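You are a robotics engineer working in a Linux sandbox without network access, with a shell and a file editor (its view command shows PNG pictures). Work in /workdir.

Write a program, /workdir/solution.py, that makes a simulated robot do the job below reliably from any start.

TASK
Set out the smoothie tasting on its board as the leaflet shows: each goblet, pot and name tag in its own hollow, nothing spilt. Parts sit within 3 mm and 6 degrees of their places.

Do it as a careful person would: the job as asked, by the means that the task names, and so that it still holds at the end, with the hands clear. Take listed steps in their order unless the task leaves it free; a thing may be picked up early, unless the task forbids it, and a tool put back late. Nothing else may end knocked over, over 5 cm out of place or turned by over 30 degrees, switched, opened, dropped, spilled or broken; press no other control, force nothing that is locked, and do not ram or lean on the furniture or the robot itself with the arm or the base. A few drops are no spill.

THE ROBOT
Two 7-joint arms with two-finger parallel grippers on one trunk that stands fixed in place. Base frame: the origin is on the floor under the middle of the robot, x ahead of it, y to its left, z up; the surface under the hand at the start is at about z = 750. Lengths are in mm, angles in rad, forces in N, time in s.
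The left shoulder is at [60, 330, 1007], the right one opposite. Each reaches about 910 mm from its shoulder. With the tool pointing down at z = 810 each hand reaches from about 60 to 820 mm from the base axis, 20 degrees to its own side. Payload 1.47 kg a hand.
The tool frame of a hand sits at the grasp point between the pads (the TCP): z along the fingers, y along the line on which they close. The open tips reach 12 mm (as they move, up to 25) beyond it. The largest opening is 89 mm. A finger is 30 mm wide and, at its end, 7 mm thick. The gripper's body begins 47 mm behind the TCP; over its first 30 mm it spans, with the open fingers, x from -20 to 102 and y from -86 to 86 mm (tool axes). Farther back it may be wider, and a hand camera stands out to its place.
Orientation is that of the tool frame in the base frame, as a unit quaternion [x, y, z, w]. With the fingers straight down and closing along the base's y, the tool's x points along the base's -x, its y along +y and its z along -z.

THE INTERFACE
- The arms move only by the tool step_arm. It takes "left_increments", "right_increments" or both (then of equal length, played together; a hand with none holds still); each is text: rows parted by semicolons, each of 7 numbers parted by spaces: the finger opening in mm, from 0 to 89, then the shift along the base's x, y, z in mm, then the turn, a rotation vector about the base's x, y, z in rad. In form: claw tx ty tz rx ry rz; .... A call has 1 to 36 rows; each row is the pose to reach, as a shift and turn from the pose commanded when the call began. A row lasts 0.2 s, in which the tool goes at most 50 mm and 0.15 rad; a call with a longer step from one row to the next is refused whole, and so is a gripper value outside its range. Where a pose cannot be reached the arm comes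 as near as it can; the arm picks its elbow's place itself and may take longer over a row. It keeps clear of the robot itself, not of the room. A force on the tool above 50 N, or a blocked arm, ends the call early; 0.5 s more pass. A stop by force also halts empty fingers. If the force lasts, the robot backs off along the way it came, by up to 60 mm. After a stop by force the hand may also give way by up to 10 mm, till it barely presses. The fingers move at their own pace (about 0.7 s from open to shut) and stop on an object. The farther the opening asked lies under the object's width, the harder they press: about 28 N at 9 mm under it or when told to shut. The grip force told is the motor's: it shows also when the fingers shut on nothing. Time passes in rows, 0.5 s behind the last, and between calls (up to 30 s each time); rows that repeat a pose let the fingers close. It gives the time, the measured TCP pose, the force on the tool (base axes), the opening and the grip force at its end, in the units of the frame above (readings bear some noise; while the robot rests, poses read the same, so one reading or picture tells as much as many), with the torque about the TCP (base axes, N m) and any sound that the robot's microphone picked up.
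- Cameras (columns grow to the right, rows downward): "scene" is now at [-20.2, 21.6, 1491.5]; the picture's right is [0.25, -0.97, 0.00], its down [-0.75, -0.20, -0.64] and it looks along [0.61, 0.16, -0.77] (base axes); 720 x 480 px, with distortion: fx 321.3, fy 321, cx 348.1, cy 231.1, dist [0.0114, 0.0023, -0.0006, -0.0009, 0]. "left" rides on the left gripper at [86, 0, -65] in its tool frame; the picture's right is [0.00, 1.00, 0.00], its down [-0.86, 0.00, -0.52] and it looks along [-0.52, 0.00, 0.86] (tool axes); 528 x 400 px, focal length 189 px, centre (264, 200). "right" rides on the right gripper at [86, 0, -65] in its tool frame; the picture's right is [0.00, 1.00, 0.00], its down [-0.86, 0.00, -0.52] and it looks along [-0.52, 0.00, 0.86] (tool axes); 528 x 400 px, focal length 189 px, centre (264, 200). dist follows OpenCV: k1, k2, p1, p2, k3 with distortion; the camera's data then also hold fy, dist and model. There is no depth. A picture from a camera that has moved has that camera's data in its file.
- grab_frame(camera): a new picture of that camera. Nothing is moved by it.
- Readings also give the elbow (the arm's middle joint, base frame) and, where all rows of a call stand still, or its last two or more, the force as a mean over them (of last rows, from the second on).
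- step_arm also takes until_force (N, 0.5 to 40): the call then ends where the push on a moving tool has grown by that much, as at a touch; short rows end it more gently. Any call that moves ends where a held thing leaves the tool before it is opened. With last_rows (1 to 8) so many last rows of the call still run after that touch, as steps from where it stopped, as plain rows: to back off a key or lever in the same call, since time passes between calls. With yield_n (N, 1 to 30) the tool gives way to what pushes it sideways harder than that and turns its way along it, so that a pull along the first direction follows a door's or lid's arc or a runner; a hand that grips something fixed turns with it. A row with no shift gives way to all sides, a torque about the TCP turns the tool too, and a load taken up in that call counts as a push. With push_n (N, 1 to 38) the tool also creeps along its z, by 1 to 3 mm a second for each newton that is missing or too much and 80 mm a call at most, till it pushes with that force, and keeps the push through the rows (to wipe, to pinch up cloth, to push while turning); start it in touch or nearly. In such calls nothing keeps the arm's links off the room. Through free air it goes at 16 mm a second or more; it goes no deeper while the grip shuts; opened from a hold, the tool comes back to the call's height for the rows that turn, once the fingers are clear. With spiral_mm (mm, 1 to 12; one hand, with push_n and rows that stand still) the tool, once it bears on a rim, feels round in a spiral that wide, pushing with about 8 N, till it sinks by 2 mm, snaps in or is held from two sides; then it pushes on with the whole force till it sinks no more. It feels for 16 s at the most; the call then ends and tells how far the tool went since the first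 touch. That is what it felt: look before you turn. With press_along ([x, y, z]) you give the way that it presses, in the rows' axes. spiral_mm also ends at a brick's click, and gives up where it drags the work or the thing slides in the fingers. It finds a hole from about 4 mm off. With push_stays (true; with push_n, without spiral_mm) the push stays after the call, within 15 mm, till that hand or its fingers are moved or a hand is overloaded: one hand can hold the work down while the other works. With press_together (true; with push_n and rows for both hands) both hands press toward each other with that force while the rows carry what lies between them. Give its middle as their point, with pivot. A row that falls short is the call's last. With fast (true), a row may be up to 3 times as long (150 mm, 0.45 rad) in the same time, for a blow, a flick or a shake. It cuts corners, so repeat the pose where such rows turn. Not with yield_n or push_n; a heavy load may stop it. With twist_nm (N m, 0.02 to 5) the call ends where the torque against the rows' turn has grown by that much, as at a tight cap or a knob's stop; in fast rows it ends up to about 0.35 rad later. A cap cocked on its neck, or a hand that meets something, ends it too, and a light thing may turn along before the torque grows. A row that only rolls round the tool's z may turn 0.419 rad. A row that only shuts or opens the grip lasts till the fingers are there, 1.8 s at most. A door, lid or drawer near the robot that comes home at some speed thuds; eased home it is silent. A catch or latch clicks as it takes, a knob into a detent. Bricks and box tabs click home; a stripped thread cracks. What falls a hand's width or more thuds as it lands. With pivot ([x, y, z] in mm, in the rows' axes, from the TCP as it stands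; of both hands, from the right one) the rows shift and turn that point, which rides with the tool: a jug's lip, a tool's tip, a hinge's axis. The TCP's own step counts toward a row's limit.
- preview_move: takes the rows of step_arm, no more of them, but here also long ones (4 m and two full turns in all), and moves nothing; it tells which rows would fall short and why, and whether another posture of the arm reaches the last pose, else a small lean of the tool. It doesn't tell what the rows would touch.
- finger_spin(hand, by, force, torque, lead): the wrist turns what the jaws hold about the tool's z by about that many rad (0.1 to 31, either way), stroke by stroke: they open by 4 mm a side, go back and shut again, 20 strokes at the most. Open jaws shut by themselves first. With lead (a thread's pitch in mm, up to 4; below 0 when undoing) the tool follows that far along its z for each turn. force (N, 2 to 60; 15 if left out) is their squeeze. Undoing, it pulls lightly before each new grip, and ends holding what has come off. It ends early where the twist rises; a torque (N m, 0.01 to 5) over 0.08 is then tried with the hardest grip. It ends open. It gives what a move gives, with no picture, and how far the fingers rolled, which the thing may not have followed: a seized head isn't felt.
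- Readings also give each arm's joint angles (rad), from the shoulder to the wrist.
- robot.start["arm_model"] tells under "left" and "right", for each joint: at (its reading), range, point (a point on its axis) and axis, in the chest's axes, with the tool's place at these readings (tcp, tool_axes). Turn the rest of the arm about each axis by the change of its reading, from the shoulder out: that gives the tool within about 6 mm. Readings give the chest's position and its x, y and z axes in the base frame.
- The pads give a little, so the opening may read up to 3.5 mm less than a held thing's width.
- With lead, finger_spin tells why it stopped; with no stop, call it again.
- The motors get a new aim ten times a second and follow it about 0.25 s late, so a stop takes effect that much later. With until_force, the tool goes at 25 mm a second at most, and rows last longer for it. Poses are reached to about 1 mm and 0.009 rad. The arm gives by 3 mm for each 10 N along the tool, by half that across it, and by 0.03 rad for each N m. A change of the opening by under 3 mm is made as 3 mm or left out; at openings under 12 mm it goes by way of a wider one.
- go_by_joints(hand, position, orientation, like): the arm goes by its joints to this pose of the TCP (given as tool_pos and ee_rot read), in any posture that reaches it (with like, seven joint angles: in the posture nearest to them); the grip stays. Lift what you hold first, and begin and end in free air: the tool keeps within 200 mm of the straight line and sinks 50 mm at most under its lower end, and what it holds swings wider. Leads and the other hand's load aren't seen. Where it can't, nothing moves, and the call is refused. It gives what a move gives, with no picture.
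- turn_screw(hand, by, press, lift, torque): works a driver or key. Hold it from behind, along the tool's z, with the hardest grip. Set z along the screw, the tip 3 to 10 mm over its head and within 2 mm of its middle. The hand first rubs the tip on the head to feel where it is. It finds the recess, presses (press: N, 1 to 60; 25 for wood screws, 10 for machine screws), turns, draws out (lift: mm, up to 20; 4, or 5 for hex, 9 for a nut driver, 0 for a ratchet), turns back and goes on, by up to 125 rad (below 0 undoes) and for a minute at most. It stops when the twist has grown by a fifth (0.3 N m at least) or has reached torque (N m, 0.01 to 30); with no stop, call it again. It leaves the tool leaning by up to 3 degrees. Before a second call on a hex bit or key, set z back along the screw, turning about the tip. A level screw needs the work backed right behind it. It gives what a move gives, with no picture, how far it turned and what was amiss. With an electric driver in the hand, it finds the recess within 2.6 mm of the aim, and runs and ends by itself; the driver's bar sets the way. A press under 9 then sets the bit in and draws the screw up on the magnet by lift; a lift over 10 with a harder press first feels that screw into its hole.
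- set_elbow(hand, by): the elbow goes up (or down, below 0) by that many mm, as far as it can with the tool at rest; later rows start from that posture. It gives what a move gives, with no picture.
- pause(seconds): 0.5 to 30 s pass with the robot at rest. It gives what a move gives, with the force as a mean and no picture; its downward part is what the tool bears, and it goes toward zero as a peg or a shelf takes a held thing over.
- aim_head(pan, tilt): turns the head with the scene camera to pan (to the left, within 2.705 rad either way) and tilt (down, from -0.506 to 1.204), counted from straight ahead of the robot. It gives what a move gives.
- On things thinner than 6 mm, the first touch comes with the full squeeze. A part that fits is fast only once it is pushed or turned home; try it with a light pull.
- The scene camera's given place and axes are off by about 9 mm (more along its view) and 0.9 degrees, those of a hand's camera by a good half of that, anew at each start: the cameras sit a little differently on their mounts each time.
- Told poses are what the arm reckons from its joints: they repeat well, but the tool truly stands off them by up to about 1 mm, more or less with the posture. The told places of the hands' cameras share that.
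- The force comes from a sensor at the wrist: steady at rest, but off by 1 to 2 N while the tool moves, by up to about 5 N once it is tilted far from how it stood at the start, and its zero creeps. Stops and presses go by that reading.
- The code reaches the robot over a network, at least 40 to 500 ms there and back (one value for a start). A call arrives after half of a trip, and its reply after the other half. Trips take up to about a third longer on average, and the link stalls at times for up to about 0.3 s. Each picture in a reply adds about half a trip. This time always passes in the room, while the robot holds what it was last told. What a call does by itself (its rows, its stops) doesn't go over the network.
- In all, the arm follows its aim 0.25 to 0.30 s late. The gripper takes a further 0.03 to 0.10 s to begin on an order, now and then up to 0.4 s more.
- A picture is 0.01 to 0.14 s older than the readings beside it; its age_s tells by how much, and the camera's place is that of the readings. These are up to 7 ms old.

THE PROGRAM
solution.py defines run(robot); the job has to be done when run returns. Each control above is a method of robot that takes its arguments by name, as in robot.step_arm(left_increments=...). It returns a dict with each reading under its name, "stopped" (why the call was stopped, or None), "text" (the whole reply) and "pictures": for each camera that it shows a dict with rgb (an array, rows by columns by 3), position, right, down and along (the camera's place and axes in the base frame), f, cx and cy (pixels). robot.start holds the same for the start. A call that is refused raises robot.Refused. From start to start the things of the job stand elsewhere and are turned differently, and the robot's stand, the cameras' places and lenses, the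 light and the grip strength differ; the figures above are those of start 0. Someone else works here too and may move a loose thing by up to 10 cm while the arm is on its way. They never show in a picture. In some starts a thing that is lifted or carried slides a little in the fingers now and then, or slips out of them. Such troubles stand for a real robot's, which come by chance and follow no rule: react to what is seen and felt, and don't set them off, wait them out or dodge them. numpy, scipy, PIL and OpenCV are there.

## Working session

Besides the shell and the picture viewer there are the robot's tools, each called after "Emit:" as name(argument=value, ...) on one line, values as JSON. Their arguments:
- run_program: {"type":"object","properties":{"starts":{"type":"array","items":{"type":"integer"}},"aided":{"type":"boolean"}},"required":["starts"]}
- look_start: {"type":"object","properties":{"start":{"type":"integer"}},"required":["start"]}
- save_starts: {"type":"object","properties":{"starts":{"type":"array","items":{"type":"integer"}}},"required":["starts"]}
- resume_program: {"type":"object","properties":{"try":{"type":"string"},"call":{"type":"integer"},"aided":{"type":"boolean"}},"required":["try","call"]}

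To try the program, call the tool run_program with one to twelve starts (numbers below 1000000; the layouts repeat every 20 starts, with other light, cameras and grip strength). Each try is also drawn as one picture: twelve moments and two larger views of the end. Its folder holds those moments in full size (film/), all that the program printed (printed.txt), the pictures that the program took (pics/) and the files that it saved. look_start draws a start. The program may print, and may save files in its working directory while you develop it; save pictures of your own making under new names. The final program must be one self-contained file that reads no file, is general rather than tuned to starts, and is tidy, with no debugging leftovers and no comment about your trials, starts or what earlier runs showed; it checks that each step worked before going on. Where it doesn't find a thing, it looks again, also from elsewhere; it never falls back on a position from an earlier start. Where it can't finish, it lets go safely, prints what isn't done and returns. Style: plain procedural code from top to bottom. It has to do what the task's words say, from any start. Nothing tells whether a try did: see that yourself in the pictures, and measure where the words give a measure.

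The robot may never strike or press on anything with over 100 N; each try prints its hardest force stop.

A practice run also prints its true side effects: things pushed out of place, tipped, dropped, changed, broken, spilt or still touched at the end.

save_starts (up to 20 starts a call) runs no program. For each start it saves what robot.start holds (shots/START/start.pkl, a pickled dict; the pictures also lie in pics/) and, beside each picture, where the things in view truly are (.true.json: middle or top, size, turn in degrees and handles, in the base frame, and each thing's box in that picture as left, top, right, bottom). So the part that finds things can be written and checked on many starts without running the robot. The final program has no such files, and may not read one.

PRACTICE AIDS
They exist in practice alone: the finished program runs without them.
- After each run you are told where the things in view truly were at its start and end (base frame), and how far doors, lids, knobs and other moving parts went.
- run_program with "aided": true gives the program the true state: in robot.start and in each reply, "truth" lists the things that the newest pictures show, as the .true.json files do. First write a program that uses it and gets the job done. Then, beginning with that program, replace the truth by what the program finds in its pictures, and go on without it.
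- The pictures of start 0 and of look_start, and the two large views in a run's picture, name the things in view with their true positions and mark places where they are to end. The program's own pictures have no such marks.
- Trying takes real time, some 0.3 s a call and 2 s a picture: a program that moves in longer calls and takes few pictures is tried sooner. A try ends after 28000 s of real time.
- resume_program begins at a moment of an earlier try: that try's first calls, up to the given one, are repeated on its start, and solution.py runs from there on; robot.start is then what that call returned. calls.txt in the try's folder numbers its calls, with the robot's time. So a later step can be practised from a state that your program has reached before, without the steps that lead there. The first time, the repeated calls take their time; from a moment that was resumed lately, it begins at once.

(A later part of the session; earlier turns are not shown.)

Emit:
run_program(starts=[200,201,202,203,204,205,206,207,208,209])

```text
start 200: the program ran to its end; ended at 450 s after 294 calls; force stops 0; side effects: none; picture: runs/019_start200/film.png
truly, at the start (base frame, mm): tasting board middle [496.0, 219.0, 761.0], turned -90.0 degrees; red-stemmed goblet middle [664.0, 544.0, 806.0], turned -90.0 degrees; date pot middle [574.0, -109.0, 769.0], turned -90.0 degrees; date name tag middle [670.0, -16.0, 776.0], turned -90.0 degrees; blue-stemmed goblet middle [549.0, 454.0, 806.0], turned -90.0 degrees; sesame pot middle [702.0, -109.0, 769.0], turned -90.0 degrees; sesame name tag middle [508.0, -16.0, 776.0], turned -90.0 degrees; green-stemmed goblet middle [664.0, 454.0, 806.0], turned -90.0 degrees; mango pot middle [510.0, -109.0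, 769.0], turned -90.0 degrees; mango name tag middle [616.0, -16.0, 776.0], turned -90.0 degrees; yellow-stemmed goblet middle [549.0, 544.0, 806.0], turned -90.0 degrees; berry pot middle [638.0, -109.0, 769.0], turned -90.0 degrees; berry name tag middle [562.0, -16.0, 776.0], turned -90.0 degrees; garnish tray middle [606.0, -61.0, 757.0], turned -90.0 degrees
truly, at the end (base frame, mm): tasting board middle [496.0, 219.0, 761.0], turned -90.0 degrees; red-stemmed goblet middle [546.0, 324.0, 815.0], turned -89.0 degrees; date pot middle [480.0, 324.0, 778.0], turned -90.0 degrees; date name tag middle [432.0, 324.0, 785.0], turned -90.0 degrees; blue-stemmed goblet middle [546.0, 254.0, 815.0], turned -89.0 degrees; sesame pot middle [480.0, 254.0, 778.0], turned -89.0 degrees; sesame name tag middle [432.0, 254.0, 785.0], turned -91.0 degrees; green-stemmed goblet middle [546.0, 184.0, 815.0], turned -90.0 degrees; mango pot middle [481.0, 184.0, 778.0], turned -90.0 degrees; mango name tag middle [432.0, 184.0, 785.0], turned -90.0 degrees; yellow-stemmed goblet middle [546.0, 114.0, 815.0], turned -90.0 degrees; berry pot middle [480.0, 114.0, 778.0], turned -90.0 degrees; berry name tag middle [432.0, 114.0, 785.0], turned -90.0 degrees; goblet tray middle [606.0, 499.0, 756.0], turned -90.0 degrees
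The tasting is set out.

start 201: the program ran to its end; ended at 419 s after 299 calls; force stops 0; side effects: none; picture: runs/019_start201/film.png
truly, at the start (base frame, mm): tasting board middle [388.0, 17.0, 761.0], turned -88.0 degrees; red-stemmed goblet middle [564.0, 344.0, 806.0], turned -90.0 degrees; date pot middle [474.0, -309.0, 769.0], turned -90.0 degrees; date name tag middle [570.0, -216.0, 776.0], turned -90.0 degrees; blue-stemmed goblet middle [449.0, 254.0, 806.0], turned -90.0 degrees; sesame pot middle [602.0, -309.0, 769.0], turned -90.0 degrees; sesame name tag middle [408.0, -216.0, 776.0], turned -90.0 degrees; green-stemmed goblet middle [564.0, 254.0, 806.0], turned -90.0 degrees; mango pot middle [410.0, -309.0, 769.0], turned -90.0 degrees; mango name tag middle [516.0, -216.0, 776.0], turned -90.0 degrees; yellow-stemmed goblet middle [449.0, 344.0, 806.0], turned -90.0 degrees; berry pot middle [538.0, -309.0, 769.0], turned -90.0 degrees; berry name tag middle [462.0, -216.0, 776.0], turned -90.0 degrees; garnish tray middle [506.0, -261.0, 757.0], turned -90.0 degrees; goblet tray middle [506.0, 299.0, 756.0], turned -90.0 degrees; smoothie tasting leaflet middle [756.0, 19.0, 883.0], turned -90.0 degrees
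truly, at the end (base frame, mm): tasting board middle [388.0, 17.0, 761.0], turned -88.0 degrees; red-stemmed goblet middle [434.0, 124.0, 815.0], turned -87.0 degrees; date pot middle [367.0, 121.0, 778.0], turned -86.0 degrees; date name tag middle [319.0, 120.0, 785.0], turned -87.0 degrees; blue-stemmed goblet middle [437.0, 54.0, 815.0], turned -87.0 degrees; sesame pot middle [371.0, 51.0, 778.0], turned -87.0 degrees; sesame name tag middle [323.0, 50.0, 785.0], turned -88.0 degrees; green-stemmed goblet middle [439.0, -17.0, 815.0], turned -81.0 degrees; mango pot middle [374.0, -19.0, 778.0], turned -87.0 degrees; mango name tag middle [325.0, -20.0, 785.0], turned -87.0 degrees; yellow-stemmed goblet middle [442.0, -86.0, 815.0], turned -83.0 degrees; berry pot middle [376.0, -88.0, 778.0], turned -84.0 degrees; berry name tag middle [328.0, -90.0, 785.0], turned -88.0 degrees; goblet tray middle [506.0, 299.0, 756.0], turned -90.0 degrees; garnish tray middle [506.0, -261.0, 757.0], turned -90.0 degrees
The tasting is set out.

start 202: the program ran to its end; ended at 471 s after 299 calls; force stops 0; side effects: none; picture: runs/019_start202/film.png
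truly, at the start (base frame, mm): tasting board middle [396.0, 119.0, 761.0], turned -90.0 degrees; red-stemmed goblet middle [564.0, 444.0, 806.0], turned -90.0 degrees; date pot middle [474.0, -209.0, 769.0], turned -90.0 degrees; date name tag middle [570.0, -116.0, 776.0], turned -90.0 degrees; blue-stemmed goblet middle [449.0, 354.0, 806.0], turned -90.0 degrees; sesame pot middle [602.0, -209.0, 769.0], turned -90.0 degrees; sesame name tag middle [408.0, -116.0, 776.0], turned -90.0 degrees; green-stemmed goblet middle [564.0, 354.0, 806.0], turned -90.0 degrees; mango pot middle [410.0, -209.0, 769.0], turned -90.0 degrees; mango name tag middle [516.0, -116.0, 776.0], turned -90.0 degrees; yellow-stemmed goblet middle [449.0, 444.0, 806.0], turned -90.0 degrees; berry pot middle [538.0, -209.0, 769.0], turned -90.0 degrees; berry name tag middle [462.0, -116.0, 776.0], turned -90.0 degrees; garnish tray middle [506.0, -161.0, 757.0], turned -90.0 degrees; smoothie tasting leaflet middle [756.0, 119.0, 883.0], turned -90.0 degrees
truly, at the end (base frame, mm): tasting board middle [396.0, 119.0, 761.0], turned -90.0 degrees; red-stemmed goblet middle [446.0, 224.0, 815.0], turned -89.0 degrees; date pot middle [381.0, 224.0, 778.0], turned -91.0 degrees; date name tag middle [332.0, 224.0, 785.0], turned -90.0 degrees; blue-stemmed goblet middle [446.0, 153.0, 815.0], turned -90.0 degrees; sesame pot middle [380.0, 154.0, 778.0], turned -89.0 degrees; sesame name tag middle [331.0, 154.0, 785.0], turned -90.0 degrees; green-stemmed goblet middle [447.0, 84.0, 815.0], turned -90.0 degrees; mango pot middle [380.0, 85.0, 778.0], turned -90.0 degrees; mango name tag middle [332.0, 84.0, 785.0], turned -90.0 degrees; yellow-stemmed goblet middle [446.0, 14.0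, 815.0], turned -89.0 degrees; berry pot middle [380.0, 14.0, 778.0], turned -90.0 degrees; berry name tag middle [332.0, 14.0, 785.0], turned -90.0 degrees; goblet tray middle [506.0, 399.0, 756.0], turned -90.0 degrees; garnish tray middle [506.0, -161.0, 757.0], turned -90.0 degrees
The tasting is set out.

start 203: the program ran to its end; ended at 389 s after 301 calls; force stops 0; side effects: none; picture: runs/019_start203/film.png
truly, at the start (base frame, mm): tasting board middle [496.0, 69.0, 761.0], turned -90.0 degrees; red-stemmed goblet middle [664.0, 394.0, 806.0], turned -90.0 degrees; date pot middle [574.0, -259.0, 769.0], turned -90.0 degrees; date name tag middle [670.0, -166.0, 776.0], turned -90.0 degrees; blue-stemmed goblet middle [549.0, 304.0, 806.0], turned -90.0 degrees; sesame pot middle [702.0, -259.0, 769.0], turned -90.0 degrees; sesame name tag middle [508.0, -166.0, 776.0], turned -90.0 degrees; green-stemmed goblet middle [664.0, 304.0, 806.0], turned -90.0 degrees; mango pot middle [510.0, -259.0, 769.0], turned -90.0 degrees; mango name tag middle [616.0, -166.0, 776.0], turned -90.0 degrees; yellow-stemmed goblet middle [549.0, 394.0, 806.0], turned -90.0 degrees; berry pot middle [638.0, -259.0, 769.0], turned -90.0 degrees; berry name tag middle [562.0, -166.0, 776.0], turned -90.0 degrees; garnish tray middle [606.0, -211.0, 757.0], turned -90.0 degrees
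truly, at the end (base frame, mm): tasting board middle [496.0, 69.0, 761.0], turned -90.0 degrees; red-stemmed goblet middle [547.0, 174.0, 815.0], turned -90.0 degrees; date pot middle [480.0, 174.0, 778.0], turned -89.0 degrees; date name tag middle [432.0, 174.0, 785.0], turned -90.0 degrees; blue-stemmed goblet middle [546.0, 104.0, 815.0], turned -87.0 degrees; sesame pot middle [481.0, 104.0, 778.0], turned -90.0 degrees; sesame name tag middle [432.0, 104.0, 785.0], turned -90.0 degrees; green-stemmed goblet middle [547.0, 34.0, 815.0], turned -90.0 degrees; mango pot middle [480.0, 34.0, 778.0], turned -89.0 degrees; mango name tag middle [432.0, 34.0, 785.0], turned -90.0 degrees; yellow-stemmed goblet middle [546.0, -36.0, 815.0], turned -90.0 degrees; berry pot middle [480.0, -36.0, 778.0], turned -90.0 degrees; berry name tag middle [433.0, -36.0, 785.0], turned -90.0 degrees; goblet tray middle [606.0, 349.0, 756.0], turned -90.0 degrees
The tasting is set out.

start 204: the program ran to its end; ended at 384 s after 307 calls; force stops 0; side effects: none; picture: runs/019_start204/film.png
truly, at the start (base frame, mm): tasting board middle [496.0, 19.0, 761.0], turned -90.0 degrees; red-stemmed goblet middle [664.0, 344.0, 806.0], turned -90.0 degrees; date pot middle [574.0, -309.0, 769.0], turned -90.0 degrees; date name tag middle [670.0, -216.0, 776.0], turned -90.0 degrees; blue-stemmed goblet middle [549.0, 254.0, 806.0], turned -90.0 degrees; sesame pot middle [702.0, -309.0, 769.0], turned -90.0 degrees; sesame name tag middle [508.0, -216.0, 776.0], turned -90.0 degrees; green-stemmed goblet middle [664.0, 254.0, 806.0], turned -90.0 degrees; mango pot middle [510.0, -309.0, 769.0], turned -90.0 degrees; mango name tag middle [616.0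, -216.0, 776.0], turned -90.0 degrees; yellow-stemmed goblet middle [549.0, 344.0, 806.0], turned -90.0 degrees; berry pot middle [638.0, -309.0, 769.0], turned -90.0 degrees; berry name tag middle [562.0, -216.0, 776.0], turned -90.0 degrees; garnish tray middle [606.0, -261.0, 757.0], turned -90.0 degrees; goblet tray middle [606.0, 299.0, 756.0], turned -90.0 degrees; smoothie tasting leaflet middle [856.0, 19.0, 883.0], turned -90.0 degrees
truly, at the end (base frame, mm): tasting board middle [496.0, 19.0, 761.0], turned -90.0 degrees; red-stemmed goblet middle [546.0, 124.0, 815.0], turned -89.0 degrees; date pot middle [480.0, 124.0, 778.0], turned -73.0 degrees; date name tag middle [432.0, 123.0, 785.0], turned -90.0 degrees; blue-stemmed goblet middle [546.0, 54.0, 815.0], turned -85.0 degrees; sesame pot middle [480.0, 54.0, 778.0], turned -90.0 degrees; sesame name tag middle [432.0, 54.0, 785.0], turned -90.0 degrees; green-stemmed goblet middle [546.0, -16.0, 815.0], turned -90.0 degrees; mango pot middle [480.0, -17.0, 778.0], turned -90.0 degrees; mango name tag middle [432.0, -16.0, 785.0], turned -90.0 degrees; yellow-stemmed goblet middle [546.0, -87.0, 815.0], turned -90.0 degrees; berry pot middle [480.0, -86.0, 778.0], turned -90.0 degrees; berry name tag middle [432.0, -86.0, 785.0], turned -90.0 degrees; goblet tray middle [606.0, 299.0, 756.0], turned -90.0 degrees; garnish tray middle [606.0, -261.0, 757.0], turned -90.0 degrees
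The tasting is set out.

start 205: the program ran to its end; ended at 383 s after 297 calls; force stops 0; side effects: none; picture: runs/019_start205/film.png
truly, at the start (base frame, mm): tasting board middle [546.0, 69.0, 761.0], turned -90.0 degrees; red-stemmed goblet middle [714.0, 394.0, 806.0], turned -90.0 degrees; date pot middle [624.0, -259.0, 769.0], turned -90.0 degrees; date name tag middle [720.0, -166.0, 776.0], turned -90.0 degrees; blue-stemmed goblet middle [599.0, 304.0, 806.0], turned -90.0 degrees; sesame pot middle [752.0, -259.0, 769.0], turned -90.0 degrees; sesame name tag middle [558.0, -166.0, 776.0], turned -90.0 degrees; green-stemmed goblet middle [714.0, 304.0, 806.0], turned -90.0 degrees; mango pot middle [560.0, -259.0, 769.0], turned -90.0 degrees; mango name tag middle [666.0, -166.0, 776.0], turned -90.0 degrees; yellow-stemmed goblet middle [599.0, 394.0, 806.0], turned -90.0 degrees; berry pot middle [688.0, -259.0, 769.0], turned -90.0 degrees; berry name tag middle [612.0, -166.0, 776.0], turned -90.0 degrees; goblet tray middle [656.0, 349.0, 756.0], turned -90.0 degrees; garnish tray middle [656.0, -211.0, 757.0], turned -90.0 degrees; smoothie tasting leaflet middle [906.0, 69.0, 883.0], turned -90.0 degrees
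truly, at the end (base frame, mm): tasting board middle [546.0, 69.0, 761.0], turned -90.0 degrees; red-stemmed goblet middle [595.0, 173.0, 815.0], turned -89.0 degrees; date pot middle [530.0, 174.0, 778.0], turned -88.0 degrees; date name tag middle [482.0, 174.0, 785.0], turned -90.0 degrees; blue-stemmed goblet middle [596.0, 104.0, 815.0], turned -89.0 degrees; sesame pot middle [529.0, 104.0, 778.0], turned -89.0 degrees; sesame name tag middle [482.0, 104.0, 785.0], turned -90.0 degrees; green-stemmed goblet middle [596.0, 34.0, 815.0], turned -89.0 degrees; mango pot middle [530.0, 34.0, 778.0], turned -90.0 degrees; mango name tag middle [482.0, 34.0, 785.0], turned -90.0 degrees; yellow-stemmed goblet middle [595.0, -36.0, 815.0], turned -89.0 degrees; berry pot middle [530.0, -35.0, 778.0], turned -90.0 degrees; berry name tag middle [482.0, -35.0, 785.0], turned -91.0 degrees; goblet tray middle [656.0, 349.0, 756.0], turned -90.0 degrees
The tasting is set out.

start 206: the program ran to its end; ended at 381 s after 291 calls; force stops 0; side effects: none; picture: runs/019_start206/film.png
truly, at the start (base frame, mm): tasting board middle [546.0, 169.0, 761.0], turned -90.0 degrees; red-stemmed goblet middle [714.0, 494.0, 806.0], turned -90.0 degrees; date pot middle [624.0, -159.0, 769.0], turned -90.0 degrees; date name tag middle [720.0, -66.0, 776.0], turned -90.0 degrees; blue-stemmed goblet middle [599.0, 404.0, 806.0], turned -90.0 degrees; sesame pot middle [752.0, -159.0, 769.0], turned -90.0 degrees; sesame name tag middle [558.0, -66.0, 776.0], turned -90.0 degrees; green-stemmed goblet middle [714.0, 404.0, 806.0], turned -90.0 degrees; mango pot middle [560.0, -159.0, 769.0], turned -90.0 degrees; mango name tag middle [666.0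, -66.0, 776.0], turned -90.0 degrees; yellow-stemmed goblet middle [599.0, 494.0, 806.0], turned -90.0 degrees; berry pot middle [688.0, -159.0, 769.0], turned -90.0 degrees; berry name tag middle [612.0, -66.0, 776.0], turned -90.0 degrees; garnish tray middle [656.0, -111.0, 757.0], turned -90.0 degrees
truly, at the end (base frame, mm): tasting board middle [546.0, 169.0, 761.0], turned -90.0 degrees; red-stemmed goblet middle [597.0, 274.0, 815.0], turned -90.0 degrees; date pot middle [529.0, 274.0, 778.0], turned -90.0 degrees; date name tag middle [482.0, 275.0, 785.0], turned -90.0 degrees; blue-stemmed goblet middle [596.0, 204.0, 815.0], turned -89.0 degrees; sesame pot middle [529.0, 204.0, 778.0], turned -90.0 degrees; sesame name tag middle [482.0, 204.0, 785.0], turned -90.0 degrees; green-stemmed goblet middle [596.0, 134.0, 815.0], turned -86.0 degrees; mango pot middle [530.0, 134.0, 778.0], turned -90.0 degrees; mango name tag middle [482.0, 135.0, 785.0], turned -90.0 degrees; yellow-stemmed goblet middle [596.0, 64.0, 815.0], turned -90.0 degrees; berry pot middle [530.0, 64.0, 778.0], turned -89.0 degrees; berry name tag middle [481.0, 64.0, 785.0], turned -90.0 degrees; goblet tray middle [656.0, 449.0, 756.0], turned -90.0 degrees
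The tasting is set out.

start 207: the program ran to its end; ended at 464 s after 299 calls; force stops 0; side effects: none; picture: runs/019_start207/film.png
truly, at the start (base frame, mm): tasting board middle [496.0, 119.0, 761.0], turned -90.0 degrees; red-stemmed goblet middle [664.0, 444.0, 806.0], turned -90.0 degrees; date pot middle [574.0, -209.0, 769.0], turned -90.0 degrees; date name tag middle [670.0, -116.0, 776.0], turned -90.0 degrees; blue-stemmed goblet middle [549.0, 354.0, 806.0], turned -90.0 degrees; sesame pot middle [702.0, -209.0, 769.0], turned -90.0 degrees; sesame name tag middle [508.0, -116.0, 776.0], turned -90.0 degrees; green-stemmed goblet middle [664.0, 354.0, 806.0], turned -90.0 degrees; mango pot middle [510.0, -209.0, 769.0], turned -90.0 degrees; mango name tag middle [616.0, -116.0, 776.0], turned -90.0 degrees; yellow-stemmed goblet middle [549.0, 444.0, 806.0], turned -90.0 degrees; berry pot middle [638.0, -209.0, 769.0], turned -90.0 degrees; berry name tag middle [562.0, -116.0, 776.0], turned -90.0 degrees; garnish tray middle [606.0, -161.0, 757.0], turned -90.0 degrees; goblet tray middle [606.0, 399.0, 756.0], turned -90.0 degrees
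truly, at the end (base frame, mm): tasting board middle [496.0, 119.0, 761.0], turned -90.0 degrees; red-stemmed goblet middle [546.0, 224.0, 815.0], turned -90.0 degrees; date pot middle [480.0, 224.0, 778.0], turned -90.0 degrees; date name tag middle [431.0, 223.0, 785.0], turned -90.0 degrees; blue-stemmed goblet middle [546.0, 154.0, 815.0], turned -90.0 degrees; sesame pot middle [479.0, 153.0, 778.0], turned -89.0 degrees; sesame name tag middle [432.0, 154.0, 785.0], turned -90.0 degrees; green-stemmed goblet middle [547.0, 84.0, 815.0], turned -90.0 degrees; mango pot middle [480.0, 84.0, 778.0], turned -90.0 degrees; mango name tag middle [432.0, 84.0, 785.0], turned -90.0 degrees; yellow-stemmed goblet middle [546.0, 15.0, 815.0], turned -90.0 degrees; berry pot middle [480.0, 14.0, 778.0], turned -89.0 degrees; berry name tag middle [432.0, 14.0, 785.0], turned -90.0 degrees; goblet tray middle [606.0, 399.0, 756.0], turned -90.0 degrees
The tasting is set out.

start 208: the program ran to its end; ended at 383 s after 308 calls; force stops 0; side effects: none; picture: runs/019_start208/film.png
truly, at the start (base frame, mm): tasting board middle [546.0, 69.0, 761.0], turned -90.0 degrees; red-stemmed goblet middle [714.0, 394.0, 806.0], turned -90.0 degrees; date pot middle [624.0, -259.0, 769.0], turned -90.0 degrees; date name tag middle [720.0, -166.0, 776.0], turned -90.0 degrees; blue-stemmed goblet middle [599.0, 304.0, 806.0], turned -90.0 degrees; sesame pot middle [752.0, -259.0, 769.0], turned -90.0 degrees; sesame name tag middle [558.0, -166.0, 776.0], turned -90.0 degrees; green-stemmed goblet middle [714.0, 304.0, 806.0], turned -90.0 degrees; mango pot middle [560.0, -259.0, 769.0], turned -90.0 degrees; mango name tag middle [666.0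, -166.0, 776.0], turned -90.0 degrees; yellow-stemmed goblet middle [599.0, 394.0, 806.0], turned -90.0 degrees; berry pot middle [688.0, -259.0, 769.0], turned -90.0 degrees; berry name tag middle [612.0, -166.0, 776.0], turned -90.0 degrees; garnish tray middle [656.0, -211.0, 757.0], turned -90.0 degrees
truly, at the end (base frame, mm): tasting board middle [546.0, 69.0, 761.0], turned -90.0 degrees; red-stemmed goblet middle [596.0, 174.0, 815.0], turned -89.0 degrees; date pot middle [530.0, 174.0, 778.0], turned -90.0 degrees; date name tag middle [482.0, 174.0, 785.0], turned -90.0 degrees; blue-stemmed goblet middle [596.0, 104.0, 815.0], turned -89.0 degrees; sesame pot middle [530.0, 103.0, 778.0], turned -89.0 degrees; sesame name tag middle [481.0, 104.0, 785.0], turned -90.0 degrees; green-stemmed goblet middle [596.0, 33.0, 815.0], turned -90.0 degrees; mango pot middle [530.0, 34.0, 778.0], turned -89.0 degrees; mango name tag middle [481.0, 34.0, 785.0], turned -90.0 degrees; yellow-stemmed goblet middle [596.0, -37.0, 815.0], turned -90.0 degrees; berry pot middle [530.0, -36.0, 778.0], turned -90.0 degrees; berry name tag middle [482.0, -36.0, 785.0], turned -90.0 degrees; goblet tray middle [656.0, 349.0, 756.0], turned -90.0 degrees
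The tasting is set out.

start 209: the program ran to its end; ended at 405 s after 295 calls; force stops 0; side effects: none; picture: runs/019_start209/film.png
truly, at the start (base frame, mm): tasting board middle [446.0, 69.0, 761.0], turned -90.0 degrees; red-stemmed goblet middle [614.0, 394.0, 806.0], turned -90.0 degrees; date pot middle [524.0, -259.0, 769.0], turned -90.0 degrees; date name tag middle [620.0, -166.0, 776.0], turned -90.0 degrees; blue-stemmed goblet middle [499.0, 304.0, 806.0], turned -90.0 degrees; sesame pot middle [652.0, -259.0, 769.0], turned -90.0 degrees; sesame name tag middle [458.0, -166.0, 776.0], turned -90.0 degrees; green-stemmed goblet middle [614.0, 304.0, 806.0], turned -90.0 degrees; mango pot middle [460.0, -259.0, 769.0], turned -90.0 degrees; mango name tag middle [566.0, -166.0, 776.0], turned -90.0 degrees; yellow-stemmed goblet middle [499.0, 394.0, 806.0], turned -90.0 degrees; berry pot middle [588.0, -259.0, 769.0], turned -90.0 degrees; berry name tag middle [512.0, -166.0, 776.0], turned -90.0 degrees; garnish tray middle [556.0, -211.0, 757.0], turned -90.0 degrees; goblet tray middle [556.0, 349.0, 756.0], turned -90.0 degrees
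truly, at the end (base frame, mm): tasting board middle [446.0, 69.0, 761.0], turned -90.0 degrees; red-stemmed goblet middle [497.0, 174.0, 815.0], turned -90.0 degrees; date pot middle [430.0, 175.0, 778.0], turned -89.0 degrees; date name tag middle [382.0, 174.0, 785.0], turned -90.0 degrees; blue-stemmed goblet middle [496.0, 104.0, 815.0], turned -90.0 degrees; sesame pot middle [431.0, 104.0, 778.0], turned -90.0 degrees; sesame name tag middle [382.0, 104.0, 785.0], turned -90.0 degrees; green-stemmed goblet middle [496.0, 33.0, 815.0], turned -90.0 degrees; mango pot middle [431.0, 34.0, 778.0], turned -90.0 degrees; mango name tag middle [382.0, 34.0, 785.0], turned -89.0 degrees; yellow-stemmed goblet middle [496.0, -35.0, 815.0], turned -90.0 degrees; berry pot middle [431.0, -35.0, 778.0], turned -89.0 degrees; berry name tag middle [382.0, -36.0, 785.0], turned -90.0 degrees; goblet tray middle [556.0, 349.0, 756.0], turned -90.0 degrees; garnish tray middle [556.0, -211.0, 757.0], turned -90.0 degrees
The tasting is set out.
```

```bash
cd /workdir; ls runs/019_start204 runs/019_start204/film; ls runs/019_start204/pics | tail -5; ls runs/019_start204/pics | wc -l; head -5 runs/019_start204/calls.txt; grep -v -E 's (step_arm|grab_frame|go_by_joints)$' runs/019_start*/calls.txt | head
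```

```text
runs/019_start204:
calls.txt
film
film.png
pics
printed.txt
solution.py

runs/019_start204/film:
00_0s.png
01_24s.png
02_44s.png
03_68s.png
04_94s.png
05_110s.png
06_142s.png
07_171s.png
08_213s.png
09_265s.png
10_312s.png
11_384s.png
337_right.png
340_right.json
340_right.png
344_right.json
344_right.png
244
1 1.8 s go_by_joints
2 4.5 s go_by_joints
3 4.6 s grab_frame
4 8.4 s go_by_joints
5 10.2 s step_arm
```

View /workdir/runs/019_start204/film.png

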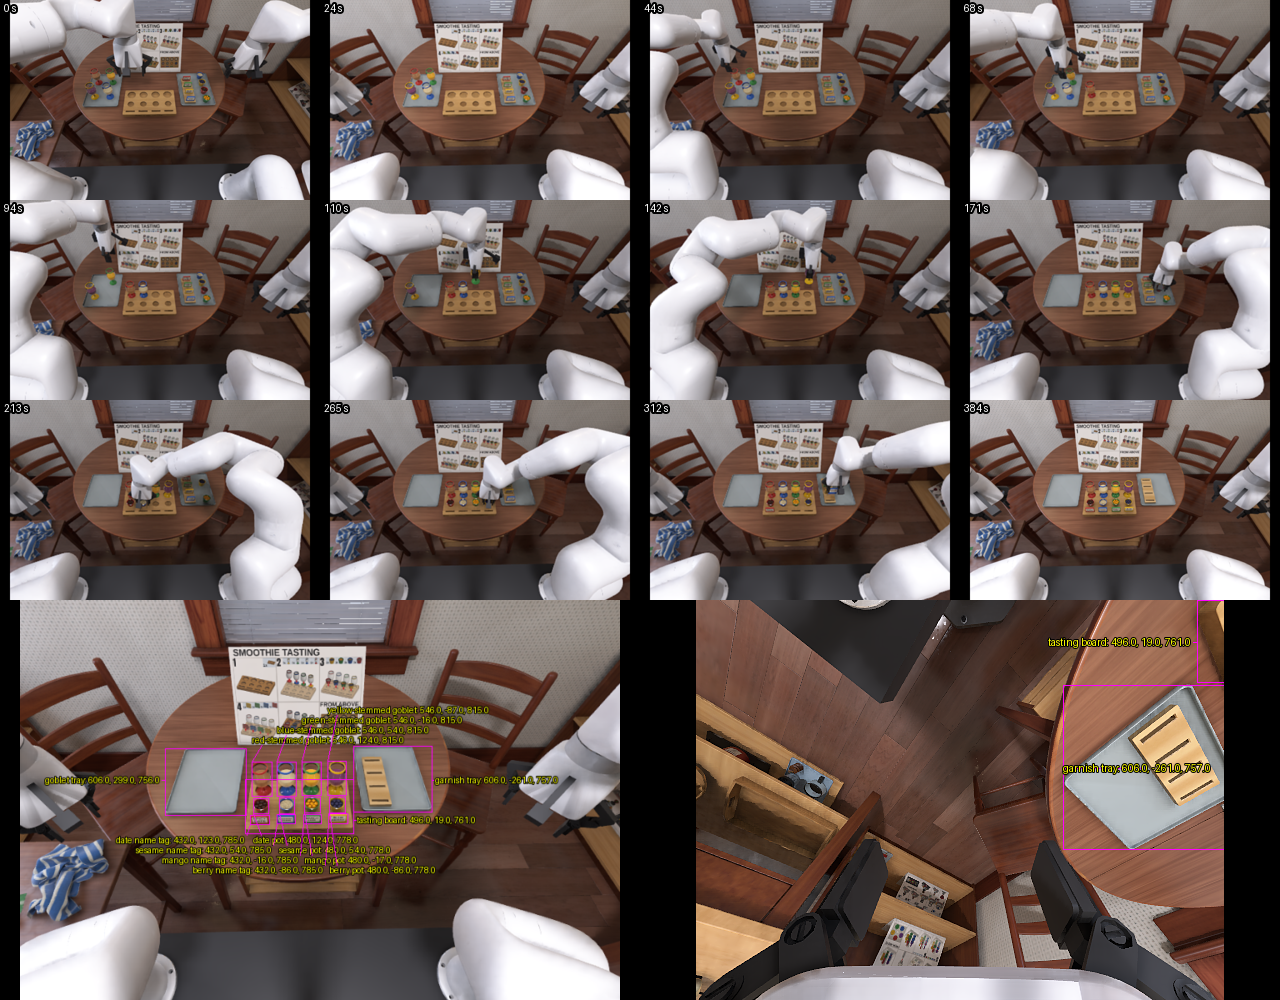

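```bash
cd /workdir; cat > last.py <<'E'
import glob,sys,cv2,numpy as np
ims=[]
for d in sorted(glob.glob('runs/%s_*'%sys.argv[1])):
    f=sorted(glob.glob(d+'/pics/*.png'))[-1]
    im=cv2.imread(f)[::-1,::-1][60:360].copy(); cv2.putText(im,d[-3:],(5,20),0,.7,(255,0,255),2); ims.append(im)
while len(ims)%3: ims.append(0*ims[0])
cv2.imwrite('pics/b.png',np.vstack([np.hstack(ims[i:i+3]) for i in range(0,len(ims),3)]))
E
python3 last.py 019
```

```text
(no output)
```

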